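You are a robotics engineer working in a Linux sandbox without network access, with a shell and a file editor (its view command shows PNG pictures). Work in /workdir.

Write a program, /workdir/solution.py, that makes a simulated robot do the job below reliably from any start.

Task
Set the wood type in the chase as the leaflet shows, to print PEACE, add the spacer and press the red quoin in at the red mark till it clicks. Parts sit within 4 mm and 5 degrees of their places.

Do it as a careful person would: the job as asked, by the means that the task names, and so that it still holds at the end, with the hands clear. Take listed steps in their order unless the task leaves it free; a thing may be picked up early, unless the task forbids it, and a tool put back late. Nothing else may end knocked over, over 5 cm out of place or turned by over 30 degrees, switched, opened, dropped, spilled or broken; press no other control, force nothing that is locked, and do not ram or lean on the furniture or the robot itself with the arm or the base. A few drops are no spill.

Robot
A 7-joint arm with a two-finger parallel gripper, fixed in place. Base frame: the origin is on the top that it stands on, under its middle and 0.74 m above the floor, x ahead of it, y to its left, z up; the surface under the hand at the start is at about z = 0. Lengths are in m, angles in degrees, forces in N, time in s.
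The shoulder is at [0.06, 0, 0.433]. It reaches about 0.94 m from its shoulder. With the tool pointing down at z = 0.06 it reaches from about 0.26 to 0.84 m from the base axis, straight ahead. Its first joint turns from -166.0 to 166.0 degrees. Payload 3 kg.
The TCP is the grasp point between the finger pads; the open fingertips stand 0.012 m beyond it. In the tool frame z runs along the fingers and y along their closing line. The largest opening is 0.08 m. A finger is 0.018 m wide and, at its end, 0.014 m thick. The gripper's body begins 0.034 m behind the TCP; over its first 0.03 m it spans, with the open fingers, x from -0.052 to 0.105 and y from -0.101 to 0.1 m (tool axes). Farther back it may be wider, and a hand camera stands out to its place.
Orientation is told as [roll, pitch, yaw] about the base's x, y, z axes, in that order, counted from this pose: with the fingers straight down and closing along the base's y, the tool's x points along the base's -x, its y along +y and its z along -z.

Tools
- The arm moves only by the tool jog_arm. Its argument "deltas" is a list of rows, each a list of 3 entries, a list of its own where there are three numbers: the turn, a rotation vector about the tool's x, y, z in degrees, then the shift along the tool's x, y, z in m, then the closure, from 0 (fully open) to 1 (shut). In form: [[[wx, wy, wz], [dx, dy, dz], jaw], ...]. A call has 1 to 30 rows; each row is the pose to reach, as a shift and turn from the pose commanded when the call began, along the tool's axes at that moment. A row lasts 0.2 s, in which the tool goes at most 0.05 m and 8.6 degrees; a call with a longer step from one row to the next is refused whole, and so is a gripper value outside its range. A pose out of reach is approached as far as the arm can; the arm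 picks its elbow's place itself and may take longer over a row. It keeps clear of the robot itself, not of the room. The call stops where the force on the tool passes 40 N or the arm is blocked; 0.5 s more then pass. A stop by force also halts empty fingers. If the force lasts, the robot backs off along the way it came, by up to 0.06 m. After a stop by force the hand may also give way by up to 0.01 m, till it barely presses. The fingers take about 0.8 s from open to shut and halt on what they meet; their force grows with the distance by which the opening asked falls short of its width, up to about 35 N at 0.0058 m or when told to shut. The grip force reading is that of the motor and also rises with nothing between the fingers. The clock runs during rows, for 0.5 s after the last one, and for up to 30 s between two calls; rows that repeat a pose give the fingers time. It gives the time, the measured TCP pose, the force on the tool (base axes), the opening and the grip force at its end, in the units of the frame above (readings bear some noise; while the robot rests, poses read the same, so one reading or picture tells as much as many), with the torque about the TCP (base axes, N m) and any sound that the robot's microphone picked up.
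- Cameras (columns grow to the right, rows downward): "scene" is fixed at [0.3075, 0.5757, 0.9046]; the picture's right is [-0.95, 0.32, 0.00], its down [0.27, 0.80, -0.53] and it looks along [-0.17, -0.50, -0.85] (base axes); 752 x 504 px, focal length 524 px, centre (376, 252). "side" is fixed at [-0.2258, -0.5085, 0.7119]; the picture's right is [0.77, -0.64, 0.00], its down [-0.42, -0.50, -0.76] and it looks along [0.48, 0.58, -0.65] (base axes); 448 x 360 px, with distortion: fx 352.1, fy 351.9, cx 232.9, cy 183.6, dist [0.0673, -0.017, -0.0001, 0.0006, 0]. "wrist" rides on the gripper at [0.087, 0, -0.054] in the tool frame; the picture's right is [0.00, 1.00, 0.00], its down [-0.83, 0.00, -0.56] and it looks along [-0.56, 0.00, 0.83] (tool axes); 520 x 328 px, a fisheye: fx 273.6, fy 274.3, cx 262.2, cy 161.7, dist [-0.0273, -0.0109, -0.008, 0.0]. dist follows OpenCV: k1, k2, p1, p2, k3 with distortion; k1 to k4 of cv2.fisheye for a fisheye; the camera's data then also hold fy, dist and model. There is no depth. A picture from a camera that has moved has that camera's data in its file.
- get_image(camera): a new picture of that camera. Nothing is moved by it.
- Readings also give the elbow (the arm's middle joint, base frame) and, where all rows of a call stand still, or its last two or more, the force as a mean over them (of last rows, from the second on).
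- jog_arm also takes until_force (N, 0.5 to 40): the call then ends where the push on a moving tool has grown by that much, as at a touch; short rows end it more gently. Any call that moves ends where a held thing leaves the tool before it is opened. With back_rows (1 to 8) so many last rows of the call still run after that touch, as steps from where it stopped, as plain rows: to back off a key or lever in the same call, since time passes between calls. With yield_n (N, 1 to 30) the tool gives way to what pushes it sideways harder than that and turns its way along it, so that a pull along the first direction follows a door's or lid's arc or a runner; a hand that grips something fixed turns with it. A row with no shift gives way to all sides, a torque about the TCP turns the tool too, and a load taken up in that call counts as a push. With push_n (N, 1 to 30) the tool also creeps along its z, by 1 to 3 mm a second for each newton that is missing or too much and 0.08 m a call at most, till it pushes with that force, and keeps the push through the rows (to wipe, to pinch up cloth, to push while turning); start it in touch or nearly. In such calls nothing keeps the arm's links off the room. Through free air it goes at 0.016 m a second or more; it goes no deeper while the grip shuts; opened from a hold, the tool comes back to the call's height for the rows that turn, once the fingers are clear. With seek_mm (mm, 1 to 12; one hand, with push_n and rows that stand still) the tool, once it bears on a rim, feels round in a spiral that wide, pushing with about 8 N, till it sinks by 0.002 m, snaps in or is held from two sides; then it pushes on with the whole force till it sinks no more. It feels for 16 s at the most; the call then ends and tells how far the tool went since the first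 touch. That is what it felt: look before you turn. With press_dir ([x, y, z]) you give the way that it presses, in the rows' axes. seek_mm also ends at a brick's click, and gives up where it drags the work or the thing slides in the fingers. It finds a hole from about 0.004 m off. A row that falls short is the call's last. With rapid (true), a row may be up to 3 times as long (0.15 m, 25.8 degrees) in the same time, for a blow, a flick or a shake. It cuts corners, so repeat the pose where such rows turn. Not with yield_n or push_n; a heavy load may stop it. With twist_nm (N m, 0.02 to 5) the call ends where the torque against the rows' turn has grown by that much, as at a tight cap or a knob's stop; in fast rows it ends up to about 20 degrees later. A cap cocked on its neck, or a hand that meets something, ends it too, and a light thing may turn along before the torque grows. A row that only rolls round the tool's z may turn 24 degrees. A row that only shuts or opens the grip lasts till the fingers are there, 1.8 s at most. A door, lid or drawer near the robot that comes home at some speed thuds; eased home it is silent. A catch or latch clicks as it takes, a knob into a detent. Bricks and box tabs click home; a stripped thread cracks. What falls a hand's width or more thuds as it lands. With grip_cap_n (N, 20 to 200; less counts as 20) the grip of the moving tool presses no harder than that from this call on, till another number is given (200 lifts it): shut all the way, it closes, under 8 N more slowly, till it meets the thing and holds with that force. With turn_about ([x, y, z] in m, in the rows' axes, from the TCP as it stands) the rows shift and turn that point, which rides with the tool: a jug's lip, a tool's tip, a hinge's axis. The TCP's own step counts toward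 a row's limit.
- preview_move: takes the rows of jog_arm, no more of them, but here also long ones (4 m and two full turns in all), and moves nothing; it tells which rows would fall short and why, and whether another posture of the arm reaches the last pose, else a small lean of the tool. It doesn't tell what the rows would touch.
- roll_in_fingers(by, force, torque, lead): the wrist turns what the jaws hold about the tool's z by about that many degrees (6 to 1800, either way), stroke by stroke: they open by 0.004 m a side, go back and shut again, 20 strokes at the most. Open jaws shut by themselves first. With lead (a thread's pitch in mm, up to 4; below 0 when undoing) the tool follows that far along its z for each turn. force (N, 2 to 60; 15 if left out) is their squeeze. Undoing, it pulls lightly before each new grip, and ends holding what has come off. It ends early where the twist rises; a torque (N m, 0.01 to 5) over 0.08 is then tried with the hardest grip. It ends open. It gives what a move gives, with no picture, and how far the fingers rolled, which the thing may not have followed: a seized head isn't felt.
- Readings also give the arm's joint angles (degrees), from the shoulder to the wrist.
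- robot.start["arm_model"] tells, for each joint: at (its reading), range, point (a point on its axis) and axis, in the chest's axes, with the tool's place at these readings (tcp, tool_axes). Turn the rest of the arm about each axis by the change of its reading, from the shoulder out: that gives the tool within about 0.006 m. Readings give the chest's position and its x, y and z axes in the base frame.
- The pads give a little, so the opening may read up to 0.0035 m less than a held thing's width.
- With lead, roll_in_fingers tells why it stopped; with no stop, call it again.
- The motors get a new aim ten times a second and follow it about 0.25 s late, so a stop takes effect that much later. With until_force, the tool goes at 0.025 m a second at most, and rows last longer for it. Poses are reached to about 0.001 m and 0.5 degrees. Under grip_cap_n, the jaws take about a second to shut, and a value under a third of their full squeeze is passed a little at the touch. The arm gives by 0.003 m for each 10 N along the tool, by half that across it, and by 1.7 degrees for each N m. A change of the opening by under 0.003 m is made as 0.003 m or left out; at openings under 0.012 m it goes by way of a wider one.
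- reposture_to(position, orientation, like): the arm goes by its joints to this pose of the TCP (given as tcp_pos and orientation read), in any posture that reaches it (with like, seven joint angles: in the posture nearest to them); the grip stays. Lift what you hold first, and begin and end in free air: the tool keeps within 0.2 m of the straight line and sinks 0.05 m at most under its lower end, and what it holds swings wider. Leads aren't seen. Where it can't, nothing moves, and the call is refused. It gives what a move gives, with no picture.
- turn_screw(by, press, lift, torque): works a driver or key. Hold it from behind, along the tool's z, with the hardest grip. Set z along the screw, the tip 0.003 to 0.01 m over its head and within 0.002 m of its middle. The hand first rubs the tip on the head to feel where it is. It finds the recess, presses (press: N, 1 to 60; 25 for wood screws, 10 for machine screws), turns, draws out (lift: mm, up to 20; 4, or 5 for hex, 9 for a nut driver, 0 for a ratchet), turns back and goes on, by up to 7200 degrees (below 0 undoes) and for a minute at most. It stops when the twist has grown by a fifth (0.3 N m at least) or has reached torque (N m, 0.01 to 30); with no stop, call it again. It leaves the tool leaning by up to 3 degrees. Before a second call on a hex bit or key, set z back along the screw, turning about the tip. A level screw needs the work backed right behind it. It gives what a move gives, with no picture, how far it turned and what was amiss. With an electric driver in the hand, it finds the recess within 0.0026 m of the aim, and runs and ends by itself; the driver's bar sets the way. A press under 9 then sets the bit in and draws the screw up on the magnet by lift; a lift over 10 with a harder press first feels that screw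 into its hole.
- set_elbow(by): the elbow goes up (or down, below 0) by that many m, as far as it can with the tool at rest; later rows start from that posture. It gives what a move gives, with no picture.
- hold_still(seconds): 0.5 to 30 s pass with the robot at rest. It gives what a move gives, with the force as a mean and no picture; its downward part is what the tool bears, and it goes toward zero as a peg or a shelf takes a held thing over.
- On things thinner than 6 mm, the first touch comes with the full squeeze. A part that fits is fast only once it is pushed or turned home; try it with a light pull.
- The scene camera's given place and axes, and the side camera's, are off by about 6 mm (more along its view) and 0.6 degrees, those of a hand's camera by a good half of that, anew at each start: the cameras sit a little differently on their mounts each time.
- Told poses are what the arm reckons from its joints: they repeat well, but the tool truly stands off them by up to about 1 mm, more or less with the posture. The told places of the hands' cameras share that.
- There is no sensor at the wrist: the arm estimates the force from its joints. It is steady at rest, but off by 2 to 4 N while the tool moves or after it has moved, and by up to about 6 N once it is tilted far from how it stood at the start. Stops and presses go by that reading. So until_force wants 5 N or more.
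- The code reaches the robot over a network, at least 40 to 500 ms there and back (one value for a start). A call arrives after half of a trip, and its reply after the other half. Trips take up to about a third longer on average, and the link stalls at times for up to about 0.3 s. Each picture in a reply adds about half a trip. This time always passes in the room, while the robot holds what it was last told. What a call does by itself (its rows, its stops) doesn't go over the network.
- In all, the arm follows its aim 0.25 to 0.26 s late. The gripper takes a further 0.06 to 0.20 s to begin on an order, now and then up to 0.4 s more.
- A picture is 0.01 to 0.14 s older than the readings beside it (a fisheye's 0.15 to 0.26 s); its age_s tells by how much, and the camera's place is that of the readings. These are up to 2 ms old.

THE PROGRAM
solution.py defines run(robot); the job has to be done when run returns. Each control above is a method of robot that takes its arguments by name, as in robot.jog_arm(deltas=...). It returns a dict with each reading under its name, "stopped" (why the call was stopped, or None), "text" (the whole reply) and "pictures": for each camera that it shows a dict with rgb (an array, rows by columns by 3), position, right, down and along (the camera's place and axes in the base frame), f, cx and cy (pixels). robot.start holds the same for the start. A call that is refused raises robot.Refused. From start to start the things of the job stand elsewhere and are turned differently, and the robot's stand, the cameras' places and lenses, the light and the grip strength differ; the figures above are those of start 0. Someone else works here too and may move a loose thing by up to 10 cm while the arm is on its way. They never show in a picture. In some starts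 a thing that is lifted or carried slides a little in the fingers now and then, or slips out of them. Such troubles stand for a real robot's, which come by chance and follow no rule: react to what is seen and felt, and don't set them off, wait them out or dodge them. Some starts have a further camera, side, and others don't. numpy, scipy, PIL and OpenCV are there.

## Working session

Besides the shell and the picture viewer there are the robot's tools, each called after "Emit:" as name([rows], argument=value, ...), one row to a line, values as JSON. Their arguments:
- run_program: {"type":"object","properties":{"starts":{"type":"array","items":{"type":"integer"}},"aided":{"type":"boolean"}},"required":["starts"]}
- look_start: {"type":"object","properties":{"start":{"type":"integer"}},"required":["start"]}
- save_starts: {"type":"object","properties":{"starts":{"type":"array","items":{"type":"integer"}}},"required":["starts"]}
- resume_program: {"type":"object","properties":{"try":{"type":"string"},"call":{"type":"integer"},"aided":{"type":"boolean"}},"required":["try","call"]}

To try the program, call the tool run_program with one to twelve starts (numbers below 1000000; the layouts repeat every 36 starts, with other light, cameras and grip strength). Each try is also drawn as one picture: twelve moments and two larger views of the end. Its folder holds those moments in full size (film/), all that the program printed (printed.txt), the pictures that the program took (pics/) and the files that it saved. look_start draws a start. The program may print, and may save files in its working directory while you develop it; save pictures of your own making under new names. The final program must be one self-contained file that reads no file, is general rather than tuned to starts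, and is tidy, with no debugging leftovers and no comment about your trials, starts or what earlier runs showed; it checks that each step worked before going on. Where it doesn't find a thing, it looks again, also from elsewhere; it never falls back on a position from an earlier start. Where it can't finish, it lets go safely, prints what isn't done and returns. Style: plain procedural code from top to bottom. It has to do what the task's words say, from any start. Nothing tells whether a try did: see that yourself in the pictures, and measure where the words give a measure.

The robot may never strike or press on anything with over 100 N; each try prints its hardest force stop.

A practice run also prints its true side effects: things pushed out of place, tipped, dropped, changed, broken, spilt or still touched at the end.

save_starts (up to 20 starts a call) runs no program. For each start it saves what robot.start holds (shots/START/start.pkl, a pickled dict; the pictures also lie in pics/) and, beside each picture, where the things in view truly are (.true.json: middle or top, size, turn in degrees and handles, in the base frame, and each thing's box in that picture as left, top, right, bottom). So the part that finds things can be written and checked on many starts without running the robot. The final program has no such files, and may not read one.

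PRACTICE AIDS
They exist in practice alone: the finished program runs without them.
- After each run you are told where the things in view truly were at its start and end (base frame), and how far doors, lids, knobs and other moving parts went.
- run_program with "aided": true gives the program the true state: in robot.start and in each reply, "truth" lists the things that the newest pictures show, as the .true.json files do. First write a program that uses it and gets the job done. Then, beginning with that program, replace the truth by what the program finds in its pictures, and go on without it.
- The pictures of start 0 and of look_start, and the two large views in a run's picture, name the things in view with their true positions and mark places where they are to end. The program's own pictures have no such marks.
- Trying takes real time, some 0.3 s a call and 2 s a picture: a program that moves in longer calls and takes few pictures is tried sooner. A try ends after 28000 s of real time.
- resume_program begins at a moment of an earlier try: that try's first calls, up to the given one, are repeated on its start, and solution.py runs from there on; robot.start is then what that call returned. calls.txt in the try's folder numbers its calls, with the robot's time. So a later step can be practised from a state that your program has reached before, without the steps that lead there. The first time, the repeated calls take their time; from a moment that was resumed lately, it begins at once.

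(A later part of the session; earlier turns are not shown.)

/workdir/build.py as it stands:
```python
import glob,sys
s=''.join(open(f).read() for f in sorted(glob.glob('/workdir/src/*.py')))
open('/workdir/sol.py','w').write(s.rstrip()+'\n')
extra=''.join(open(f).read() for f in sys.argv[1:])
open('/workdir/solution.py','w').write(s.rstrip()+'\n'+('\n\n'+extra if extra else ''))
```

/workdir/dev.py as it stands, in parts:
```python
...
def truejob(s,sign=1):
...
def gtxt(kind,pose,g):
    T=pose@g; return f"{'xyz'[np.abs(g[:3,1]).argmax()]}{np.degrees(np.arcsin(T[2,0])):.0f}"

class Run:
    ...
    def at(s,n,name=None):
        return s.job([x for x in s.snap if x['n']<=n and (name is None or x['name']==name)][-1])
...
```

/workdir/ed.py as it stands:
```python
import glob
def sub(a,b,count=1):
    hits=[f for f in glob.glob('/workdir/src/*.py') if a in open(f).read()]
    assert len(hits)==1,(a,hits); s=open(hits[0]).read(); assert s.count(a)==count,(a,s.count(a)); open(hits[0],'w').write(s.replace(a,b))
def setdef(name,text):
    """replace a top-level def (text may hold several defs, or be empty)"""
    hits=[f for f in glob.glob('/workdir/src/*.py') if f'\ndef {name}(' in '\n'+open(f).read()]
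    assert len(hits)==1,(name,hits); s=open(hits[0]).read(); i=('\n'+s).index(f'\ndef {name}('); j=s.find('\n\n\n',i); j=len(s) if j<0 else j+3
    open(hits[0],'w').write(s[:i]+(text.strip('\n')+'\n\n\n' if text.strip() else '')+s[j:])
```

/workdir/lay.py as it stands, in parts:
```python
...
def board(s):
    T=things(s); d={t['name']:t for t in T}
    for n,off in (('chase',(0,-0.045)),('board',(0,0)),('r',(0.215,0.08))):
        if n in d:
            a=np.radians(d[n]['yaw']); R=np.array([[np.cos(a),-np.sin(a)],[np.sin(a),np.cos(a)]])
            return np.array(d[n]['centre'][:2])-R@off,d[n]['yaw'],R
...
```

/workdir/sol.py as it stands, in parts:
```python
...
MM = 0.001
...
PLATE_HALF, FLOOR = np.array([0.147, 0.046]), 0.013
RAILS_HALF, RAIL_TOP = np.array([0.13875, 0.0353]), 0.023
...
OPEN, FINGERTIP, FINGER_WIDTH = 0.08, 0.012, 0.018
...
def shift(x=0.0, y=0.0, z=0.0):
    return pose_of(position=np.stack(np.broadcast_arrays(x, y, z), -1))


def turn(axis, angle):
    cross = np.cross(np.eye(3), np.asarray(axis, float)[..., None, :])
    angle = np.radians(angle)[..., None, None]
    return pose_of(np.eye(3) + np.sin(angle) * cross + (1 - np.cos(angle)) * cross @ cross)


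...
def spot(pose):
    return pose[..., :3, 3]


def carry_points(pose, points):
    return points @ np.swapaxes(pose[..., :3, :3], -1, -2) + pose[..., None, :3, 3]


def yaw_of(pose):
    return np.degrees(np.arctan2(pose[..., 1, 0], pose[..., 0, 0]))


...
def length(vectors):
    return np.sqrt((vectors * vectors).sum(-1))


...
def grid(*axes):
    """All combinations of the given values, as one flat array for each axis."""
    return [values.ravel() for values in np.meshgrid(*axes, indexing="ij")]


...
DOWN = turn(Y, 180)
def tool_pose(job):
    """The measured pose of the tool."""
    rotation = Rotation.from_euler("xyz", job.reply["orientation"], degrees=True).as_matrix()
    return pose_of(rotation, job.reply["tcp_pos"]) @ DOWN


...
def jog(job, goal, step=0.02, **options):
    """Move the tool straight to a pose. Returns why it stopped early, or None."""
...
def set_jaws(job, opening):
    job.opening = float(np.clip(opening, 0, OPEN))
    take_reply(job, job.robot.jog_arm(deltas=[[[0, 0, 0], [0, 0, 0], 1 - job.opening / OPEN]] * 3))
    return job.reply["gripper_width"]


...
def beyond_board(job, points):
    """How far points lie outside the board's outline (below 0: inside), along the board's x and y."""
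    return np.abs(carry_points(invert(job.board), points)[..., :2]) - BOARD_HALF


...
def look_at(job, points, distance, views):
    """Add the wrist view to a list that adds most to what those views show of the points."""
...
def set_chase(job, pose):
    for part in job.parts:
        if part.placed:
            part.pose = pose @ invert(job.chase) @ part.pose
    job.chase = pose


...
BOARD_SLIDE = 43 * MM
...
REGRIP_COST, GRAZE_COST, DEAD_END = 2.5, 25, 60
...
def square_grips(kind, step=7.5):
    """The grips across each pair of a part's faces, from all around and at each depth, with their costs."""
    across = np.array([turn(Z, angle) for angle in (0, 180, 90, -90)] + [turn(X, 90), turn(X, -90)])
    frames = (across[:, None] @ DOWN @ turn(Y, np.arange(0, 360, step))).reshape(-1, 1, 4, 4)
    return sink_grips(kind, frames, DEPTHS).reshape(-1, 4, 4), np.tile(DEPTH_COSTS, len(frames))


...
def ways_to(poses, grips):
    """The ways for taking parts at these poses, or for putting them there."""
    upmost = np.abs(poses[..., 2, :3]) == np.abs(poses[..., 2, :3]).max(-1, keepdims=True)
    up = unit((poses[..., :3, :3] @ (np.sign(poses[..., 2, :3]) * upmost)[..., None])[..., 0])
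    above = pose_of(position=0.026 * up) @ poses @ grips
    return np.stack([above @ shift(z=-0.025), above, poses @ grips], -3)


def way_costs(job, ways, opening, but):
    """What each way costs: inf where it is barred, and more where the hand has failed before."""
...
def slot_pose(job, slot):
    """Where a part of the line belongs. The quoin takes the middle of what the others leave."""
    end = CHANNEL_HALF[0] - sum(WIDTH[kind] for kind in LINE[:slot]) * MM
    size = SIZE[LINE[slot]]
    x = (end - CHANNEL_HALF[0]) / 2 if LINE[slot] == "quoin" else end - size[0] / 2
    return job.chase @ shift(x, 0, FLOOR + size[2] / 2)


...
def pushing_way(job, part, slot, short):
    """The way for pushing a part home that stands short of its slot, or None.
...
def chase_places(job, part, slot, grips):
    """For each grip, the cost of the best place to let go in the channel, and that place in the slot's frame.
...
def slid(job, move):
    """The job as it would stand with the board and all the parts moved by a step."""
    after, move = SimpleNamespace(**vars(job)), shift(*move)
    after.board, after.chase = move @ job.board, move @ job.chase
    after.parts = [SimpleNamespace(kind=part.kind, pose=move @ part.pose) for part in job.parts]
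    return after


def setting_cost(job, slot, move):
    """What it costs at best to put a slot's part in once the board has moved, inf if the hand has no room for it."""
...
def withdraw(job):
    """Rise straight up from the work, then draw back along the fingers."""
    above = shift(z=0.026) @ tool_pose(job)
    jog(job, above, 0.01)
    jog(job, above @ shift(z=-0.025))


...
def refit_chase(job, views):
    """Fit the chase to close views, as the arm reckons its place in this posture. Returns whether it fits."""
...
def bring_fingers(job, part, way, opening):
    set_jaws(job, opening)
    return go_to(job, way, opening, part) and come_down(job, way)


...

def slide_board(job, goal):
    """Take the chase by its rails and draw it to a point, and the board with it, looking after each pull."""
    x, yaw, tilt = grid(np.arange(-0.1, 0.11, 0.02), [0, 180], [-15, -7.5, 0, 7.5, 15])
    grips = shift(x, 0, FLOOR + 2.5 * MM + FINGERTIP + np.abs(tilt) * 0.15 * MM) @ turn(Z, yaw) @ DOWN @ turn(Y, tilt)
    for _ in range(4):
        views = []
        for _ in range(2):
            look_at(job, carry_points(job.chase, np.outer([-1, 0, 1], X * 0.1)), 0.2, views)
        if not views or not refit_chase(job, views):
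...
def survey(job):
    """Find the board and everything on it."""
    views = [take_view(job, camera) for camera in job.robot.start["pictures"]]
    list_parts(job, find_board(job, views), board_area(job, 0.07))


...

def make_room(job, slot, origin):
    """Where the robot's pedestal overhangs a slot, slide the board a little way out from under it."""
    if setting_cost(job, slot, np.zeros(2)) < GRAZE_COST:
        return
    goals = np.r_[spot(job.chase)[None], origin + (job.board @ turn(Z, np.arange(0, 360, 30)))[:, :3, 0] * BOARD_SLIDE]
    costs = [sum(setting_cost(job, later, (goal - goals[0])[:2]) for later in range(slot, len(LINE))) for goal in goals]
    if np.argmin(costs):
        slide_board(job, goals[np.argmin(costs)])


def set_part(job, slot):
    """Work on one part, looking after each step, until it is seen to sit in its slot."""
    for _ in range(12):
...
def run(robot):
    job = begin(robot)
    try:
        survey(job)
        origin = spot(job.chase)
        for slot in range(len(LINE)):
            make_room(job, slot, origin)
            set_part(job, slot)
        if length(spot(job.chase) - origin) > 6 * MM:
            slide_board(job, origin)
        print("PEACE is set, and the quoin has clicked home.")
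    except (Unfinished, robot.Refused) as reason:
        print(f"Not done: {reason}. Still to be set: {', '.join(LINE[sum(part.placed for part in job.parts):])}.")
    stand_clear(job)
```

```bash
cd /workdir && cat > e7.py <<'EOF'
from ed import *
setdef('slide_board','''
def drag_board(job, move):
    """Draw the gripped chase across the table, bearing up a little so that the board does not bind."""
    start = tool_pose(job)
    jog(job, shift(z=2 * MM) @ start)
    if not jog(job, shift(*move, 2 * MM) @ start, 2 * MM):
        jog(job, shift(*move) @ start, 2 * MM)
    moved = shift(*(spot(tool_pose(job)) - spot(start))[:2])
    for part in job.parts:
        if not part.placed and beyond_board(job, spot(part.pose)[None]).max() < 0:
            part.pose = moved @ part.pose
    job.board = moved @ job.board
    set_chase(job, moved @ job.chase)


def slide_board(job, goal):
    """Take the chase by its rails and draw it to a point, looking after each pull. Returns whether it got there."""
    x, yaw, tilt = grid(np.arange(-0.1, 0.11, 0.02), [0, 180], [-15, -7.5, 0, 7.5, 15])
    grips = shift(x, 0, FLOOR + 3 * MM + FINGERTIP + np.abs(tilt) * 0.15 * MM) @ turn(Z, yaw) @ DOWN @ turn(Y, tilt)
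    for pulls in range(5):
        views = []
        for _ in range(2):
            look_at(job, carry_points(job.chase, np.outer([-1, 0, 1], X * 0.1)), 0.2, views)
        if not views or not refit_chase(job, views):
            survey(job)
        move = (goal - spot(job.chase))[:2]
        if length(move) < 3 * MM:
            return True
        costs = 40 * np.abs(x) + sum(way_costs(state, ways_to(state.chase, grips), OPEN, None)
                                     for state in (job, slid(job, move)))
        if pulls == 4 or not np.isfinite(costs.min()):
            return False
        way = ways_to(job.chase, grips[costs.argmin()])
        if bring_fingers(job, None, way, OPEN) and set_jaws(job, 0) > 2 * RAILS_HALF[1] - 5 * MM:
            drag_board(job, move)
        set_jaws(job, OPEN)
        withdraw(job)
''')
setdef('make_room','''
def make_room(job, slot, origin):
    """Where the robot's pedestal overhangs a slot, slide the board a little way out from under it."""
    if setting_cost(job, slot, np.zeros(2)) < GRAZE_COST:
        return
    steps = (job.board @ turn(Z, np.arange(0, 360, 15)))[:, :3, 0] * BOARD_SLIDE
    steps = np.r_[[spot(job.chase) - origin], steps]
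    costs = [sum(setting_cost(job, later, (origin + share * step - spot(job.chase))[:2])
                 for later in range(slot, len(LINE)) for share in (1, 0.88)) for step in steps]
    if np.argmin(costs):
        slide_board(job, origin + steps[np.argmin(costs)])
''')
sub('''        if length(spot(job.chase) - origin) > 6 * MM:
            slide_board(job, origin)
''','''        if length(spot(job.chase) - origin) > 6 * MM and not slide_board(job, origin):
            print("The board could not be slid back to where it lay.")
''')
EOF
python3 e7.py && python3 build.py && cat > t10.py <<'EOF'
from dev import *
import sys
np.set_printoptions(linewidth=200,precision=1,suppress=True)
for s in map(int,sys.argv[1:]):
    job=truejob(s); origin=spot(job.chase)
    for slot in range(5):
        p=[p for p in job.parts if p.kind==LINE[slot] and not p.placed][0]; p.pose=slot_pose(job,slot); p.placed=True
    t=time.time()
    for a in range(0,180,15):
        mv=((job.board@turn(Z,a))[:3,0]*.043)[:2]
        print(a,np.array([setting_cost(job,l,mv*k) for k in (1,.88) for l in range(5,9)]))
    print(time.time()-t)
EOF
python3 t10.py 34 25; cat src/c_camera.py
```

```text
0 [ 3.3  3.2 31.8  5.6  3.4  3.4 31.8  5.6]
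15 [3.2 2.6 4.8 4.  3.3 2.7 4.9 4.4]
30 [5.7 5.  6.6 6.1 5.4 4.8 6.2 5.7]
45 [8.6 7.9 8.9 8.4 7.7 7.2 8.2 7.6]
60 [10.9 10.1 10.5 10.1  9.7  9.4  9.8  9.4]
75 [12.4 11.6 12.  11.5 11.1 10.2 10.6 10.1]
90 [13.1 12.1 12.5 12.1 12.1 10.7 11.1 10.7]
105 [13.4 12.  12.4 12.  12.  10.6 11.  10.5]
120 [12.5 11.  11.4 10.9 11.6 10.2 10.6 10.2]
135 [13.6  9.8 10.2  9.7 12.7  8.9  9.7  9.2]
150 [11.7  8.   9.4  7.8  inf  7.2  8.9  7.6]
165 [ inf 32.5 33.2  6.   inf  6.  33.4  5.6]
32.45337772369385
0 [ 3.3  3.2 31.8  5.6  3.4  3.4 31.8  5.6]
15 [3.2 2.6 4.8 4.  3.3 2.7 4.9 4.4]
30 [5.1 4.3 5.9 5.5 4.7 4.1 5.6 5. ]
45 [7.7 6.9 7.9 7.4 6.8 6.2 7.2 6.7]
60 [9.7 8.9 9.3 8.9 8.5 8.2 8.6 8.1]
75 [11.  10.2 10.6 10.1  9.7  8.7  9.1  8.7]
90 [11.5 10.5 10.9 10.5 10.4  9.1  9.5  9.1]
105 [11.6 10.2 10.6 10.1 10.1  8.7  9.1  8.7]
120 [10.4  8.9  9.3  8.9  9.6  8.2  8.6  8.2]
135 [11.3  7.5  7.9  7.5 10.5  6.7  7.5  7.1]
150 [9.4 5.7 7.1 5.5 inf 5.1 6.8 5.4]
165 [ inf 31.6 32.3  5.1  inf  5.2 32.6  4.8]
33.272995710372925
# ---------------------------------------------------------------- pictures
def project(lens, points):
    """Pixels of points that are given in the camera's frame."""
    x, y, z = points[..., 0], points[..., 1], points[..., 2]
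    k = lens.get("dist", np.zeros(5))
    if lens.get("model") == "fisheye":
        radius = np.hypot(x, y) + 1e-9
        angle = np.minimum(np.arctan2(radius, z), 1.3)
        square = angle * angle
        scale = angle * (1 + square * (k[0] + square * (k[1] + square * (k[2] + square * k[3])))) / radius
    else:
        z = np.maximum(z, 0.01)
        square = np.minimum((x * x + y * y) / (z * z), 2)
        scale = (1 + square * (k[0] + square * (k[1] + square * k[4]))) / z
    return np.stack([lens["cx"] + lens["f"] * x * scale, lens["cy"] + lens.get("fy", lens["f"]) * y * scale], -1)


def pixels(view, points):
    return project(view.lens, (points - spot(view.pose)) @ view.pose[:3, :3])


def sample(image, at):
    """The image's values at pixel positions (..., 2); zero outside."""
    count = at.size // 2
    rows = np.zeros((count // 256 + 1, 256, 2), np.float32)
    rows.reshape(-1, 2)[:count] = at.reshape(-1, 2)
    values = cv2.remap(image, rows, None, cv2.INTER_LINEAR).reshape((-1,) + image.shape[2:])
    return values[:count].reshape(at.shape[:-1] + image.shape[2:])


def paint(image, at, value):
    cv2.fillPoly(image, [np.round(at * 16).astype(np.int32)], value, shift=4)


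def paint_solid(image, view, pose, half, value):
    corners = carry_points(pose, corners_of(half))
    at = pixels(view, np.concatenate([corners, ((corners[:, None] + corners) / 2).reshape(-1, 3)]))
    paint(image, cv2.convexHull(at.astype(np.float32))[:, 0], value)


def camera_pose(picture):
    axes = np.stack([picture["right"], picture["down"], picture["along"]], 1)
    return pose_of(Rotation.from_matrix(axes).as_matrix(), picture["position"])


def make_view(job, camera, picture):
    """A picture as log colours, with its camera's pose and a mask of the pixels that show the scene."""
    view = SimpleNamespace(lens=picture, told=camera_pose(picture), tool=tool_pose(job), cues=None)
    view.pose = view.told @ nudge(job.mount) if camera == "wrist" else view.told
    view.colour = np.log(cv2.GaussianBlur(picture["rgb"].astype(np.float32), (0, 0), 0.6) + 12)
    view.valid = np.zeros(picture["rgb"].shape[:2], np.float32)
    view.valid[3:-3, 3:-3] = 1
    if camera == "wrist":
        rows, columns = np.indices(view.valid.shape)
        view.valid *= np.hypot(columns - picture["cx"], rows - picture["cy"]) < 0.92 * picture["f"]
        for y in np.arange(-0.1, 0.11, 0.04):
            paint_solid(view.valid, view, view.tool @ shift(0.015, y, -0.04), np.array([0.005, 0.02, 0.007]), 0)
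        for side, (thick, low, high) in [(side, finger) for side in (-1, 1) for finger in FINGER_SOLIDS]:
            middle = shift(0, side * (job.reply["gripper_width"] + thick * MM) / 2, (low + high) * MM / 2)
            paint_solid(view.valid, view, view.tool @ middle, np.array([23, thick + 4, high - low + 3]) * MM / 2, 0)
    return view


def take_view(job, camera="wrist"):
    take_reply(job, job.robot.hold_still(seconds=0.5))
    return make_view(job, camera, job.robot.get_image(camera=camera)["pictures"][camera])


def seen_by(view, points, solids=()):
    """Whether each point shows in the view."""
    shown = sample(view.valid, pixels(view, points)) > 0.99
    return shown & ~hidden(spot(view.pose)[None], points.reshape(-1, 3), solids).reshape(shown.shape)


# ---------------------------------------------------------------- fitting models to edges
# A model is a stack of edge samples. Each holds a point, the edge's direction, the direction toward its lighter
# side (zero if unknown) and two normals that both have to face the camera for the edge to show.
def edge(start, end, lighter, normals, spacing):
    count = max(1, int(round(length(end - start) / spacing)))
    points = start + (end - start) * ((np.arange(count) + 0.5) / count)[:, None]
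    return np.array([[point, unit(end - start), lighter, *normals] for point in points])


def relief_edges(outline, low, high, spacing, lighter_outside=1, hole=False):
    """The visible border of a raised shape: the foot of the walls that face the camera, the top of the others."""
    outline = np.c_[outline, np.zeros(len(outline))]
    following = np.roll(outline, -1, 0)
    sense = np.sign(np.cross(outline, following)[:, 2].sum()) * (-1 if hole else 1)
    edges = []
    for start, end in zip(outline, following):
        out = sense * unit(np.cross(end - start, Z))
        edges += [edge(start + low * Z, end + low * Z, out * lighter_outside, (out, Z), spacing),
                  edge(start + high * Z, end + high * Z, out * lighter_outside, (-out, Z), spacing)]
    return np.concatenate(edges)


def rectangle(half):
    return np.array([(-1, -1), (1, -1), (1, 1), (-1, 1)]) * half


CHASE_EDGES = np.concatenate([relief_edges(rectangle(RAILS_HALF), FLOOR, RAIL_TOP, 5 * MM),
                              relief_edges(rectangle(CHANNEL_HALF), FLOOR, RAIL_TOP - 1.5 * MM, 5 * MM, hole=True)])
BOARD_EDGES = np.concatenate([relief_edges(rectangle(BOARD_HALF), 0, BOARD_TOP, 15 * MM, lighter_outside=0),
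                              CHASE_EDGES + np.outer([1, 0, 0, 0, 0], CHASE_ON_BOARD)])


def edges_in_view(view, model, pose, solids=()):
    """The model's samples that show, with their pixels and their normals in the picture (toward the lighter side)."""
    sight = unit(spot(invert(pose) @ view.pose) - model[:, 0])
    model = model[((model[:, 3:] * sight[:, None]).sum(-1) > [0, 0.05]).all(1)]
    points = carry_points(pose, model[:, 0])
    at, ahead, aside = (pixels(view, carry_points(pose, model[:, 0] + step * 1e-4))
                        for step in (0, model[:, 1], model[:, 2]))
    normals = unit(ahead - at)[:, ::-1] * [1, -1]
    normals *= np.where(((aside - at) * normals).sum(1) < 0, -1, 1)[:, None]
    shown = seen_by(view, points + unit(spot(view.pose) - points) * 2 * MM, solids)
    return model[shown], at[shown], normals[shown]


def match_edges(view, model, pose, reach, solids=()):
    """Search along each sample's normal, up to reach metres away, for the edge in the picture."""
    model, at, normals = edges_in_view(view, model, pose, solids)
    span = max(1.5, reach * view.lens["f"] / length(spot(view.pose) - spot(pose)))
    offsets = np.arange(-np.ceil(span * 2) - 2, np.ceil(span * 2) + 2.1) / 2
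    line = at[:, None] + normals[:, None] * offsets[:, None]
    profile = sum(sample(view.colour, line + k * (normals[:, ::-1] * [1, -1])[:, None]) for k in (-1.2, 0, 1.2)) / 3
    change = profile[:, 2:] - profile[:, :-2]
    strength = length(change) * (sample(view.valid, line[:, 1:-1]) > 0.99)
    peaks = (strength[:, 1:-1] >= strength[:, 2:]) & (strength[:, 1:-1] > strength[:, :-2])
    peaks &= (change[:, 1:-1, :2].sum(-1) > 0) | (length(model[:, 2]) == 0)[:, None]
    merit = peaks * np.sqrt(strength[:, 1:-1]) * np.exp(-0.5 * (offsets[2:-2] / span) ** 2)
    best, rows = merit.argmax(1) + 1, np.arange(len(at))
    before, peak, after = (strength[rows, best + k] for k in (-1, 0, 1))
    found = offsets[best + 1] + 0.25 * (after - before) / np.maximum(2 * peak - before - after, 1e-6)
    good = (merit.max(1) > 0) & (peak > 0.02)
    weights = np.minimum(peak / 0.12, 1)
    return model[good, 0], (at + normals * found[:, None])[good], normals[good], weights[good], span, len(at)


def fit_edges(views, model, pose, doubt, reaches, solids=(), mount=None):
    """Move a model until its edges lie on those of the views.

    doubt holds how far the pose may be off along and about its own axes (m, degrees; zero holds it fast). With
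    mount, the wrist camera's mounting error is fitted along. Returns the pose, the mount and the share that fits.
    """
    spread = np.r_[doubt[:3], np.radians(doubt[3:]), [] if mount is None else [4 * MM] * 3 + [0.008] * 3]
    free = np.nonzero(spread)[0]
    values = np.zeros(len(spread))
    if mount is not None:
        values[6:] = mount / spread[6:]

    def misses(values, matches):
        placed = pose @ nudge((values * spread)[:6])
        eyes = [view.pose if mount is None else view.told @ nudge((values * spread)[6:]) for view in views]
        return np.concatenate([((project(view.lens, carry_points(invert(eye) @ placed, match[0])) - match[1])
                                * match[2]).sum(1) for view, eye, match in zip(views, eyes, matches)])

    for reach in reaches:
        matches = [match_edges(view, model, pose @ nudge((values * spread)[:6]), reach, solids) for view in views]
        trust = np.concatenate([match[3] for match in matches])
        scale = np.concatenate([np.full(len(match[3]), match[4] / 3) for match in matches])
        miss = misses(values, matches)
        slopes = np.stack([misses(values + 1e-3 * np.eye(len(values))[i], matches) - miss for i in free], 1) / 1e-3
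        step = np.zeros(len(free))
        for _ in range(4):
            weighted = slopes.T * trust / (scale ** 2 + (miss + slopes @ step) ** 2) / 4
            step = -np.linalg.solve(weighted @ slopes + np.eye(len(free)), weighted @ miss + values[free])
        values[free] += step
        for view in views if mount is not None else []:
            view.pose = view.told @ nudge((values * spread)[6:])
    share = (np.abs(miss + slopes @ step) < 1).sum() / max(10, sum(match[5] for match in matches))
    return pose @ nudge((values * spread)[:6]), (values * spread)[6:], share


# ---------------------------------------------------------------- finding the board, the chase and the leaflet
def map_points(frame, half, cell, height):
    columns, rows = np.meshgrid(*(np.arange(-round(size / cell), round(size / cell) + 1) * cell for size in half))
    return carry_points(frame, np.stack([columns, rows, np.full_like(rows, height)], -1))


def map_slopes(features):
    features = cv2.GaussianBlur(features, (0, 0), 1)
    return np.stack([cv2.Sobel(features, -1, 1, 0), cv2.Sobel(features, -1, 0, 1)], -1) / 8


def search_board(job, views, frame, half, cell, yaws):
    """Correlate the board's warm outline and the chase's dark rails with the views. Returns the pose and its lead."""
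    points, evidence, cover = map_points(frame, half, cell, FLOOR), 0, 0.5
    for view in views:
        colour = sample(view.colour, pixels(view, points))
        shown = cv2.erode(seen_by(view, points, room_solids(job)[:1]).astype(np.float32), np.ones((7, 7)))
        slopes = map_slopes(np.dstack([colour[..., 0] - colour[..., 2], colour[..., 1] / 2]))
        evidence = evidence + slopes / (length(slopes) + 0.05)[..., None] * shown[..., None, None]
        cover = cover + shown
    evidence = (evidence / np.sqrt(cover)[..., None, None]).reshape(points.shape[:2] + (4,)).astype(np.float32)
    found = []
    for yaw in yaws:
        extent = np.abs(turn(Z, yaw)[:2, :2]) @ BOARD_HALF + 5 * cell
        on_board = np.abs(map_points(turn(Z, -yaw), extent, cell, 0))[..., :2]
        on_chase = np.abs(map_points(shift(*-CHASE_ON_BOARD) @ turn(Z, -yaw), extent, cell, 0))[..., :2]
        board, plate, rails, channel = (np.clip((size - where).min(-1) / cell + 0.5, 0, 1) for size, where in
                                        ((BOARD_HALF, on_board), (PLATE_HALF, on_chase), (RAILS_HALF, on_chase),
                                         (CHANNEL_HALF, on_chase)))
        template = map_slopes(np.dstack([board - plate, channel - rails]).astype(np.float32))
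        scores = cv2.matchTemplate(evidence, template.reshape(board.shape + (4,)), cv2.TM_CCORR)
        _, score, _, (column, row) = cv2.minMaxLoc(scores)
        x, y = (np.array([column, row]) - (np.array(scores.shape[::-1]) - 1) / 2) * cell
        found.append((score, frame @ flat(x, y, yaw)))
    score, pose = max(found, key=lambda entry: entry[0])
    return pose, score / max([other for other, rival in found if angle_between(pose, rival) > 20], default=score)
```

```bash
cd /workdir && cat src/d_parts.py src/e_look.py
```

```text
# ---------------------------------------------------------------- models of the parts
QUOIN_SECTION = [(8, 10.2), (-8, 10.2), (-8, -4.5), (-5, -10.5), (5, -10.5), (8, -4.5)]  # x and z in mm
QUOIN_STRIP = np.array([1.2, 17]) * MM


def section_of(kind):
    """The outline of a part's body as seen along its y axis, counter-clockwise in x and z."""
    if kind == "quoin":
        return np.array(QUOIN_SECTION) * MM
    relief = RELIEF if kind in GLYPHS else 0
    return rectangle((SIZE[kind][[0, 2]] - [0, relief]) / 2) - [0, relief / 2]


def part_edges(kind, spacing):
    corners = np.insert(section_of(kind), 1, 0, axis=1)
    following, end = np.roll(corners, -1, 0), SIZE[kind] * Y / 2
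    normals = unit(np.cross(Y, following - corners))
    edges = []
    for corner, next_corner, normal, before in zip(corners, following, normals, np.roll(normals, 1, 0)):
        for start, stop, other in ((corner - end, corner + end, before), (corner + end, next_corner + end, Y),
                                   (corner - end, next_corner - end, -Y)):
            pairs = [(-normal, other), (-other, normal)] + [(normal, other)] * bool(normal @ other < 0.7)
            edges += [edge(start, stop, np.zeros(3), pair, spacing) for pair in pairs]
    top = SIZE[kind][2] / 2
    for i, outline in enumerate(GLYPHS.get(kind, [])):
        edges.append(relief_edges(np.array(outline) * MM, top - RELIEF, top, spacing, hole=i > 0))
    if kind == "quoin":
        edges.append(relief_edges(rectangle(QUOIN_STRIP), top, top, spacing, lighter_outside=-1))
    return np.concatenate(edges)


def part_patches(kind, spacing):
    """Samples of a part's faces: their points, their normals (as long as the area they stand for) and their hues."""
    body = dict(spacer=METAL, quoin=RED).get(kind, WOOD)
    half = np.array([SIZE[kind][0] / 2, SIZE[kind][1] / 2, section_of(kind)[:, 1].max()])
    patches = []
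    for axis, side in [(axis, side) for axis in range(3) for side in (-1, 1)]:
        printed = kind in GLYPHS and (axis, side) == (2, 1)
        counts = np.ceil(2 * half / spacing * (2 if printed else 1)).astype(int)
        ticks = [[side] if i == axis else (np.arange(counts[i]) * 2 + 1) / counts[i] - 1 for i in range(3)]
        points = np.stack(grid(*ticks), -1) * half
        normal = side * np.eye(3)[axis] * 4 * half.prod() / half[axis] / len(points)
        for point in points:
            inked = printed and sum(cv2.pointPolygonTest(np.float32(outline), point[:2] / MM, False) > 0
                                    for outline in GLYPHS[kind]) == 1
            hue = dict(fir=GREEN, star=RED).get(kind, INK) if inked else body
            patches.append([*(point + inked * RELIEF * Z), *normal, hue])
    return np.array(patches)


INK, RED, GREEN, WOOD, METAL = range(2, 7)  # channels of a cue image, after two for the edges' direction
EDGES = {kind: part_edges(kind, 2 * MM) for kind in SIZE}
ROUGH_EDGES = {kind: part_edges(kind, 5 * MM) for kind in SIZE}
PATCHES = {kind: part_patches(kind, 8 * MM) for kind in SIZE}
FACES = [np.eye(4), turn(X, 90), turn(X, -90), turn(Y, 90), turn(Y, -90), turn(Y, 180)]
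RESTS = [(kind, shift(z=np.abs(face[2, :3]) @ SIZE[kind] / 2) @ face)
         for kind in SIZE for face in FACES[:2 if kind == "spacer" else 6]]
EDGE_COST, HUE_WEIGHT = 0.25, 0.15 / MM


def ramp(values, low, high):
    return np.clip((values - low) / (high - low), 0, 1)


def cues_of(job, colour, valid, blur):
    """An image of cues: the edges' doubled direction, then how much each pixel speaks for or against each hue."""
    across, down = (cv2.Sobel(colour, -1, *order) / 8 for order in ((1, 0), (0, 1)))
    doubled = np.dstack([(down * down - across * across).sum(-1), -2 * (across * down).sum(-1)])
    slope = np.sqrt(length(doubled)) + 1e-6
    crest = ramp(slope / cv2.dilate(slope, np.ones((3, 3))), 0.5, 0.9)
    edges = unit(doubled) * (crest * ramp(np.log(slope), np.log(0.018), np.log(0.11)))[..., None]
    edges = cv2.GaussianBlur(edges, (0, 0), blur) * np.hypot(1, 1.5 * blur)
    red, green, blue = np.moveaxis(cv2.GaussianBlur(colour, (0, 0), 0.8) - job.board_colour, -1, 0)
    warm, rosy = (red + green) / 2 - blue, red - 1.5 * green + blue / 2
    reddish, greenish = ramp(rosy, 0.15, 0.35), ramp(-rosy, 0.12, 0.3)
    plain = 1 - reddish - greenish
    wood, grey, dark = plain * ramp(warm, 0.03, 0.17), plain * ramp(-warm, 0.02, 0.15), ramp(-green, 0.1, 0.6)
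    metal = 0.5 + 0.1 * grey - 0.5 * np.maximum(1 - plain + wood, grey * ramp(-green, 0.6, 1))
    hues = np.dstack([grey * (0.3 + 0.7 * dark), reddish, greenish, wood, metal]) - 0.5
    return (np.dstack([edges / np.maximum(length(edges), 1)[..., None], hues]) * valid[..., None]).astype(np.float32)


def view_cues(job, view):
    if view.cues is None:
        view.cues = cues_of(job, view.colour, view.valid, 0.7)
    return view.cues


def doubled_direction(vectors):
    x, y = np.moveaxis(unit(vectors), -1, 0)
    return np.stack([x * x - y * y, 2 * x * y], -1)


def agreement(job, views, kind, pose, solids=()):
    """How well the views bear out a part at a pose: as a sum over its edges and faces, and as a share of the best."""
    total, best, weights = 0, 1e-9, 1e-9
    for view in views:
        eye = spot(invert(pose) @ view.pose)
        model, at, normals = edges_in_view(view, EDGES[kind], pose, solids)
        lengths = 2 * MM * length(np.cross(model[:, 1], unit(eye)))
        support = -(sample(view_cues(job, view), at)[:, :2] * doubled_direction(normals)).sum(1)
        points = carry_points(pose, PATCHES[kind][:, :3])
        areas = np.maximum(PATCHES[kind][:, 3:6] @ unit(eye), 0) * seen_by(view, points, solids) * HUE_WEIGHT
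        cues = sample(view_cues(job, view), pixels(view, points))
        hues = cues[np.arange(len(points)), PATCHES[kind][:, 6].astype(int)]
        weight = length(eye) ** -2
        total += weight * (lengths @ (support - EDGE_COST) + areas @ hues)
        best += weight * (lengths.sum() * (1 - EDGE_COST) + areas.sum() * (0.1 if kind == "spacer" else 0.5))
        weights += weight
    return total / weights, total / best


# ---------------------------------------------------------------- finding parts
def lowest(kind, poses):
    return poses[..., 2, 3] - np.abs(poses[..., 2, :3]) @ SIZE[kind] / 2


def beyond_board(job, points):
    """How far points lie outside the board's outline (below 0: inside), along the board's x and y."""
    return np.abs(carry_points(invert(job.board), points)[..., :2]) - BOARD_HALF


def supports_at(job, point):
    """Frames under a point whose z = 0 plane a part may lie on: board, table, slopes over an edge, the chase."""
    beyond = beyond_board(job, point[None])[0]
    on_chase = (np.abs(carry_points(invert(job.chase), point[None])[0, :2]) - RAILS_HALF).max()
    heights = [BOARD_TOP] * bool(beyond.max() < 0.012 and on_chase > 0) + [0] * bool(beyond.max() > 0)
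    heights += [FLOOR, RAIL_TOP] * bool(on_chase < 0.01)
    frames = [shift(*point[:2], height) @ turn(Z, yaw_of(job.board)) for height in heights]
    if -0.012 < beyond.max() < 0.035:
        out = job.board[:3, beyond.argmax()] * np.sign(job.board[:3, beyond.argmax()] @ (point - spot(job.board)))
        rim = shift(*(point - out * beyond.max())[:2], BOARD_TOP) @ turn(Z, np.degrees(np.arctan2(out[1], out[0])))
        frames += [rim @ turn(Y, slope) @ shift(beyond.max() - 0.002) for slope in (15, 25)]
    return frames


def any_supports(job, point):
    """Frames of many heights and slopes, for a part that leans or lies on something else."""
    height, bearing, slope = grid([0.012, 0.022, 0.032], np.arange(0, 360, 45) + yaw_of(job.board), [14, 32])
    return shift(*point[:2], height) @ turn(Z, bearing) @ turn(Y, slope)


def rest_scores(job, view, support, rests, yaws, steps, cell):
    """One view's rough agreement with each rest (kind and face) at each yaw and each step on a support."""
    level, reach = 0.016, 22
    at = pixels(view, map_points(support, np.full(2, (reach + steps) * cell), cell / 2, level))
    cues = cues_of(job, sample(view.colour, at), sample(view.valid, at) > 0.99, 1.3)[::2, ::2]
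    windows = np.lib.stride_tricks.sliding_window_view(cues, (2 * steps + 1,) * 2, (0, 1))
    windows = windows.reshape(-1, (2 * steps + 1) ** 2)
    eye = spot(invert(support) @ view.pose)

    def on_map(points):
        return eye[:2] + (points[..., :2] - eye[:2]) * (eye[2] - level) / (eye[2] - points[..., 2:])

    def cells(points):
        x, y = np.moveaxis(np.clip(np.rint(on_map(points) / cell).astype(int) + reach, 0, 2 * reach), -1, 0)
        return (y * (2 * reach + 1) + x) * cues.shape[2]

    scores = []
    for kind, rest in rests:
        poses, model, patches = turn(Z, yaws) @ rest, ROUGH_EDGES[kind], PATCHES[kind]
        sight = unit(spot(invert(poses) @ pose_of(position=eye)))
        row, index = np.nonzero((sight @ model[:, 3].T > 0) & (sight @ model[:, 4].T > 0.05))
        points, along = (np.einsum("nij,nj->ni", poses[row, :3, :3], model[index, i]) for i in (0, 1))
        points += spot(rest)
        lengths = 4.5 * MM * length(np.cross(along, unit(eye)))
        direction = doubled_direction(on_map(points + along * 1e-4) - on_map(points)) * lengths[:, None]
        areas = sight @ patches[:, 3:6].T * HUE_WEIGHT
        facing = np.nonzero(areas > 0)
        hue_cells = cells(carry_points(poses, patches[:, :3])[facing]) + patches[facing[1], 6].astype(int)
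        entries = np.r_[direction[:, 0], direction[:, 1], areas[facing]].astype(np.float32)
        places = np.r_[row, row, facing[0]], np.r_[cells(points), cells(points) + 1, hue_cells]
        templates = csr_matrix((entries, places), (len(yaws), len(windows)))
        scores.append(templates @ windows - EDGE_COST * np.bincount(row, lengths, len(yaws))[:, None])
    return np.array(scores)


def refine_part(views, kind, pose, axes, doubt, solids=()):
    """Fit a rough pose to the edges. The doubt (mm, degrees) is along and about the axes of another pose."""
    frame = pose_of(axes[:3, :3], spot(pose))
    model = EDGES[kind] @ (invert(frame) @ pose)[:3, :3].T
    doubt = np.multiply(doubt, [MM, MM, MM, 1, 1, 1])
    return fit_edges(views, model, frame, doubt, np.array([3, 2, 1.2, 1]) * MM, solids)[0] @ invert(frame) @ pose


def plausible(job, kind, poses, support):
    """Whether parts at these poses could lie still on the support."""
    beyond = beyond_board(job, spot(poses)).max(-1)
    if support[2, 2] < 0.999:
        return (np.abs(lowest(kind, poses)) < 4 * MM) & (beyond > -2 * MM)
    return beyond > 6 * MM if support[2, 3] < MM else beyond < 4 * MM


def rough_guesses(job, views, point, kinds, anyhow=False):
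    """Scores, kinds, poses and supports for a part near a point, best first."""
    rests, steps, cell = [rest for rest in RESTS if rest[0] in kinds], 7, 2 * MM
    yaws = np.arange(0, 180 if kinds == ["spacer"] else 360, 10)
    y, x = grid(*[np.arange(-steps, steps + 1) * cell] * 2)
    weights = unit(np.array([1 / length(spot(view.pose) - point) for view in views])) ** 2
    rough = []
    for support in (any_supports if anyhow else supports_at)(job, point):
        scores = sum(weight * rest_scores(job, view, support, rests, yaws, steps, cell)
                     for view, weight in zip(views, weights))
        for (kind, rest), score in zip(rests, scores):
            for _ in range(2):
                row, column = np.divmod(np.argsort(-score.ravel())[:60], len(x))
                poses = support @ flat(x[column], y[column], yaws[row]) @ rest
                for i in np.nonzero(plausible(job, kind, poses, support) | anyhow)[0][:1]:
                    rough.append((score[row[i], column[i]], kind, poses[i], support))
                score[np.abs((yaws - yaws[row[0]] + 180) % 360 - 180) < 45] = -1
    return sorted(rough, key=lambda entry: -entry[0])


def guesses_at(job, views, point, kinds, solids, anyhow=False):
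    """The likeliest kinds and poses of a part near a point, fitted to the views."""
    rough, guesses = rough_guesses(job, views, point, kinds, anyhow), []
    for score, kind, pose, support in rough[:12]:
        if score > 0.6 * rough[0][0]:
            doubt = [4, 4, 0, 0, 0, 8] if support[2, 2] > 0.999 else [4, 4, 2, 3, 8, 8]
            for _ in range(1 + anyhow):
                pose = refine_part(views, kind, pose, support, [4, 4, 4, 8, 8, 8] if anyhow else doubt, solids)
            score, quality = agreement(job, views, kind, pose, solids)
            guesses.append(SimpleNamespace(kind=kind, pose=pose, score=score, quality=quality))
    return guesses


# ---------------------------------------------------------------- choosing views
def view_worth(job, eyes, points, distance):
    """How well cameras at these poses would show each point, and the directions that they see it from."""
    at = project(job.lens, carry_points(invert(eyes), points)) - [job.lens["cx"], job.lens["cy"]]
    inside = np.clip(np.minimum(0.8 - length(at) / job.lens["f"], 0.2 - at[..., 1] / job.lens["f"]) * 12, 0, 1)
    inside *= np.clip((job.lens["cy"] + at[..., 1]) / 25, 0, 1)
    sight = spot(eyes)[:, None] - points
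    near = np.minimum(1, distance / length(sight)) ** 2
    steep = np.interp(unit(sight)[..., 2], [0.35, 0.65, 0.94, 1], [0, 1, 1, 0.4])
    return inside * near * steep * ~hidden(spot(eyes), points, room_solids(job)), unit(sight)


def look_at(job, points, distance, views):
    """Add the wrist view to a list that adds most to what those views show of the points."""
    aims = points[np.unique(np.linspace(0, len(points) - 1, 15).astype(int))]
    index, bearing, tilt, away = grid(np.arange(len(aims)), np.arange(0, 360, 30 if len(aims) > 1 else 15),
                                      [-24, -10, 4, 18], np.array([0.95, 1.2, 1.7][:2 + (len(aims) == 1)]) * distance)
    focus = carry_points(job.wrist_camera, away[:, None] * unit(np.array([0, -0.12, 1])))
    tools = pose_of(position=aims[index]) @ turn(Z, bearing) @ DOWN @ turn(Y, tilt) @ pose_of(position=-focus)
    joints, strain, gap = check_ways(tools[:, None], job.reply["gripper_width"], all_solids(job))
    able = gap > 0.012
    joints, strain = joints[able, 0], strain[able]
    worth, sight = view_worth(job, tools[able] @ job.wrist_camera, points, distance)
    for view in views:
        had, direction = view_worth(job, view.pose[None], points, distance)
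        worth *= 1 - had * (0.5 + 0.45 * np.exp(5 * ((sight * direction).sum(-1) - 1)))
    effort = strain / 8 + length((joints - joint_angles(job)) * [1, 1, 1, 1, 0.5, 0.5, 0.3]) / 600
    for choice in np.argsort(-worth.sum(1) / (1 + effort))[:40:5]:
        if travel(job, joints[choice]):
            views.append(take_view(job))
            return


def best_views(job, views, point, count):
    """The views that show a point best, from different sides."""
    worth, sight = view_worth(job, np.array([view.pose for view in views]), point[None], 0.1)
    worth, chosen = worth[:, 0] + [1e-3 * seen_by(view, point[None], room_solids(job))[0] for view in views], []
    while len(chosen) < count and worth.max() > 0:
        chosen.append(worth.argmax())
        worth *= 1 - np.exp(8 * (sight[:, 0] @ sight[chosen[-1], 0] - 1))
        worth[chosen] = 0
    return [views[i] for i in chosen]


# ---------------------------------------------------------------- surveying the bench
def board_area(job, margin):
    """Points that cover the board and the table around it."""
    x, y = grid(np.linspace(-1, 1, 21) * (BOARD_HALF[0] + margin), np.linspace(-BOARD_HALF[1] - margin, 0.17, 9))
    return carry_points(job.board, np.c_[x, y, np.full_like(x, 0.02)])


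def leaflet_poses(job, x, foot, yaw):
    return job.board @ flat(x, foot, yaw) @ turn(X, 90 - LEAFLET_LEAN) @ shift(y=LEAFLET_HALF[1])


def set_chase(job, pose):
    for part in job.parts:
        if part.placed:
            part.pose = pose @ invert(job.chase) @ part.pose
    job.chase = pose


def set_board(job, pose, doubt):
    """Note the board's pose. Until the leaflet is seen, keep a wide berth of where it stands behind the board."""
    job.board = pose
    set_chase(job, pose @ shift(*CHASE_ON_BOARD))
    job.leaflet, job.leaflet_doubt = leaflet_poses(job, -0.04, 0.17, 0), doubt


def find_leaflet(job, views):
    """Place the leaflet's face where its outline meets the most edges."""
    model = relief_edges(rectangle(LEAFLET_HALF), 0, 0, 0.02, lighter_outside=0)
    x, foot, yaw = grid(np.arange(-0.2, 0.15, 0.007), np.arange(0.15, 0.25, 0.004), np.arange(-6, 6.1, 1.5))
    poses, score = leaflet_poses(job, x, foot, yaw), 0
    for view in views:
        edges = np.ascontiguousarray(cues_of(job, view.colour, view.valid, 2)[..., :2])
        at, ahead = (pixels(view, carry_points(poses, model[::2, 0] + step * model[::2, 1])) for step in (0, 1e-4))
        score = score + (sample(edges, at) * doubled_direction(ahead - at)).sum((1, 2))
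    pose, _, share = fit_edges(views, model, poses[score.argmax()], [6 * MM, 4 * MM, 4 * MM, 0.5, 1, 1],
                               np.array([6, 4, 3]) * MM, stand_solids())
    if share > 0.5:
        job.leaflet, job.leaflet_doubt = pose, 4 * MM


def fit_board(job, views, margin):
    """Look all over the board, fit it and the wrist camera's mount, and take its colour. Returns whether it fits."""
    for count in range(8):
        look_at(job, board_area(job, margin), 0.28, views)
        if count == 2 and views:
            set_board(job, search_board(job, views, job.board, (0.48, 0.25), 3 * MM, np.arange(-6, 6.1))[0], 0.02)
    if not views:
        return False
    pose, mount, share = fit_edges(views, BOARD_EDGES, job.board, [0.01, 0.01, 0, 0, 0, 2],
                                   np.array([8, 6, 4, 3, 2, 2]) * MM, stand_solids() + part_solids(job), job.mount)
    if share < 0.55:
        return False
    job.mount = mount
    set_board(job, pose, 0.02)
    points = board_area(job, -0.01)
    points = points[beyond_board(job, points).max(1) < -0.005]
    colours = [sample(view.colour, pixels(view, points))[seen_by(view, points, all_solids(job))] for view in views]
    job.board_colour = np.median(np.concatenate(colours), 0).astype(np.float32)
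    find_leaflet(job, views)
    return True


def find_board(job, views):
    """Find the board, starting from the given views and adding more from high up. Returns close views of it."""
    x, y = grid(np.arange(0.2, 0.8, 0.1), np.arange(-0.6, 0.61, 0.15))
    for _ in range(4):
        pose, lead = search_board(job, views, shift(0.35), (0.8, 1.0), 8 * MM, np.arange(0, 360, 3))
        if lead > 1.15:
            set_board(job, pose, 0.05)
            close_views = []
            if fit_board(job, close_views, 0.07):
                return close_views
        for _ in range(2):
            look_at(job, np.c_[x, y, np.zeros_like(x)], 0.55, views)
    raise Unfinished("the board with the chase was not found")


def hue_map(job, views, points):
    """How much each point has the hues of a part in all the views."""
    total, weights = 0, 0.03
    for view in views:
        shown = seen_by(view, points, room_solids(job))
        hues = cues_of(job, sample(view.colour, pixels(view, points)), shown, 1)[..., INK:METAL] + 0.5
        weight = view_worth(job, view.pose[None], points.reshape(-1, 3), 0.28)[0].reshape(shown.shape) + 0.01
        weight *= cv2.erode(np.float32(shown), np.ones((3, 3)))
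        total, weights = total + hues * weight[..., None], weights + weight
    ink, *hues = np.moveaxis(total / weights[..., None], -1, 0)
    coloured = np.max(hues, 0)
    off_chase = (np.abs(carry_points(invert(job.chase), points)[..., :2]) - PLATE_HALF).max(-1) > 0.008
    on_board = beyond_board(job, points).max(-1) < -0.01
    amid = np.maximum(cv2.dilate(ramp(coloured, 0.4, 0.9), np.ones((11, 11))), on_board)
    return np.minimum(ramp(coloured, 0.15, 0.6) + ramp(ink, 0.2, 0.5) * off_chase * amid, 1)


def part_at(job, views, point, kinds, anyhow=False):
    """The part that the views show at a point, with all the guesses at its kind and pose; None if there is none."""
    views, solids = best_views(job, views, point, 4), room_solids(job) + part_solids(job)
    guesses = guesses_at(job, views, point, kinds, solids, anyhow) if views else []
    best = max(guesses, key=lambda guess: guess.score, default=None)
    if best and length((spot(best.pose) - point)[:2]) > 0.01:
        guesses += guesses_at(job, views, spot(best.pose), kinds, solids, anyhow)
    guesses = [guess for guess in guesses if guess.quality > 0.15
               and all(length(spot(guess.pose) - spot(other.pose)) > 0.014 for other in job.parts)]
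    if not guesses:
        return None
    guesses.sort(key=lambda guess: -guess.score)
    return SimpleNamespace(**vars(guesses[0]), guesses=guesses, views=views, placed=False, named=False)


def find_coloured(job, views):
    """Add the wood type and the quoin where the views show them and they are not known yet."""
    points = map_points(job.board, BOARD_HALF + 0.2, 3 * MM, 0.022)
    blobs = hue_map(job, views, points)
    for _ in range(18):
        for part in job.parts:
            blobs[(np.abs(carry_points(invert(part.pose), points)) < SIZE[part.kind] / 2 + 8 * MM).all(-1)] = 0
        smooth = cv2.GaussianBlur(blobs, (0, 0), 3.5)
        if smooth.max() < 0.3:
            break
        point = points.reshape(-1, 3)[smooth.argmax()]
        blobs[length(points - point) < 0.018] = 0
        part = part_at(job, views, point, COLOURED)
        job.parts += [part] if part else []


def find_spacer(job, views, area):
    """Add the spacer. Bare metal has no hue of its own, so its outline is tried all over the area."""
    points = map_points(job.board, BOARD_HALF + 0.2, 0.03, 0.022).reshape(-1, 3)
    points = points[length(points[:, None] - area).min(1) < 0.04]
    solids = room_solids(job) + part_solids(job)
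    rough = []
    for point in points[gaps(pose_of(position=points)[:, None], np.zeros(3), np.zeros(1), solids) > 0]:
        showing = best_views(job, views, point, 3)
        rough += rough_guesses(job, showing, point, ["spacer"])[:1] if showing else []
    rough.sort(key=lambda entry: -entry[0])
    found = [part_at(job, views, spot(pose), ["spacer"]) for _, _, pose, _ in rough[:12]]
    job.parts += sorted(filter(None, found), key=lambda part: -part.score)[:1]


def name_parts(job):
    """Give each loose part the kind that fits it best, with no kind more often than the set has it."""
    loose = [part for part in job.parts if not part.placed]
    stock = LINE[len(job.parts) - len(loose):] + SPARES
    scores = np.array([[max((guess.score for guess in part.guesses if guess.kind == kind), default=0)
                        for kind in stock] for part in loose]).reshape(-1, len(stock))
    for part in loose:
        part.named = False
    for row, column in zip(*linear_sum_assignment(scores, maximize=True)):
        if scores[row, column] > 0:
            guess = next(guess for guess in loose[row].guesses if guess.kind == stock[column])
            vars(loose[row]).update(vars(guess), named=True)


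def forget(job, part):
    job.parts = [other for other in job.parts if other is not part]


def list_parts(job, views, area):
    """Bring the list of parts up to date with fresh views of an area."""
    for part in job.parts:
        if not part.placed and length(area - spot(part.pose)).min() < 0.04:
            showing = best_views(job, views, spot(part.pose), 3)
            if not part.named or showing and agreement(job, showing, part.kind, part.pose)[1] < 0.15:
                forget(job, part)
    find_coloured(job, views)
    if all(part.kind != "spacer" for part in job.parts):
        find_spacer(job, views, area)
    name_parts(job)
```

```bash
cd /workdir && cat > t11.py <<'EOF'
from dev import *
np.set_printoptions(linewidth=200,precision=1,suppress=True)
R=Run('021_start34'); job=R.at(530,'inspect>')
for p in job.parts:
    if p.kind=='star': p.placed=True
print([(p.kind,p.placed) for p in job.parts]); print(spot(job.chase)*1000,yaw_of(job.chase),spot(job.board)*1000)
for slot in (7,8):
  for mv in ((0,0),(0,-.002),(0,.002),(.002,0),(-.002,0),(0,.006),(0,.01)):
    print(slot,mv,setting_cost(job,slot,(job.chase[:2,:2]@mv)))
slot=7; part=SimpleNamespace(kind='spacer'); job.parts=[p for p in job.parts if p.placed]
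for short in (.003,.019,.0186): print(short,pushing_way(job,part,slot,short) is not None)
grips,costs=square_grips('spacer'); c,pl=chase_places(job,part,slot,grips); c=c+costs
for i in np.argsort(c)[:5]: print(c[i],gtxt('spacer',slot_pose(job,slot)@pl[i],grips[i]),spot(pl[i])*1000)
EOF
python3 t11.py
```

```text
[('quoin', False), ('N', False), ('R', False), ('spacer', False), ('fir', True), ('P', True), ('E', True), ('A', True), ('C', True), ('E', True), ('star', True)]
[282.5  74.1   0.2] -44.1084342615134 [315.1 105.    0. ]
7 (0, 0) inf
7 (0, -0.002) inf
7 (0, 0.002) inf
7 (0.002, 0) inf
7 (-0.002, 0) inf
7 (0, 0.006) 7.609193459488662
7 (0, 0.01) 4.663417387244738
8 (0, 0) 4.006586307861289
8 (0, -0.002) 4.0971848597157665
8 (0, 0.002) 3.3351821712447305
8 (0.002, 0) 4.006387692627924
8 (-0.002, 0) 4.006847631341277
8 (0, 0.006) 3.1596368991192194
8 (0, 0.01) 2.683625207742691
0.003 True
0.019 False
0.0186 False
inf y-0 [-3.  0.  1.]
inf y-0 [-3.  0.  1.]
inf y-0 [-3.  0.  1.]
inf y7 [-3.  0.  1.]
inf y7 [-3.  0.  1.]
```

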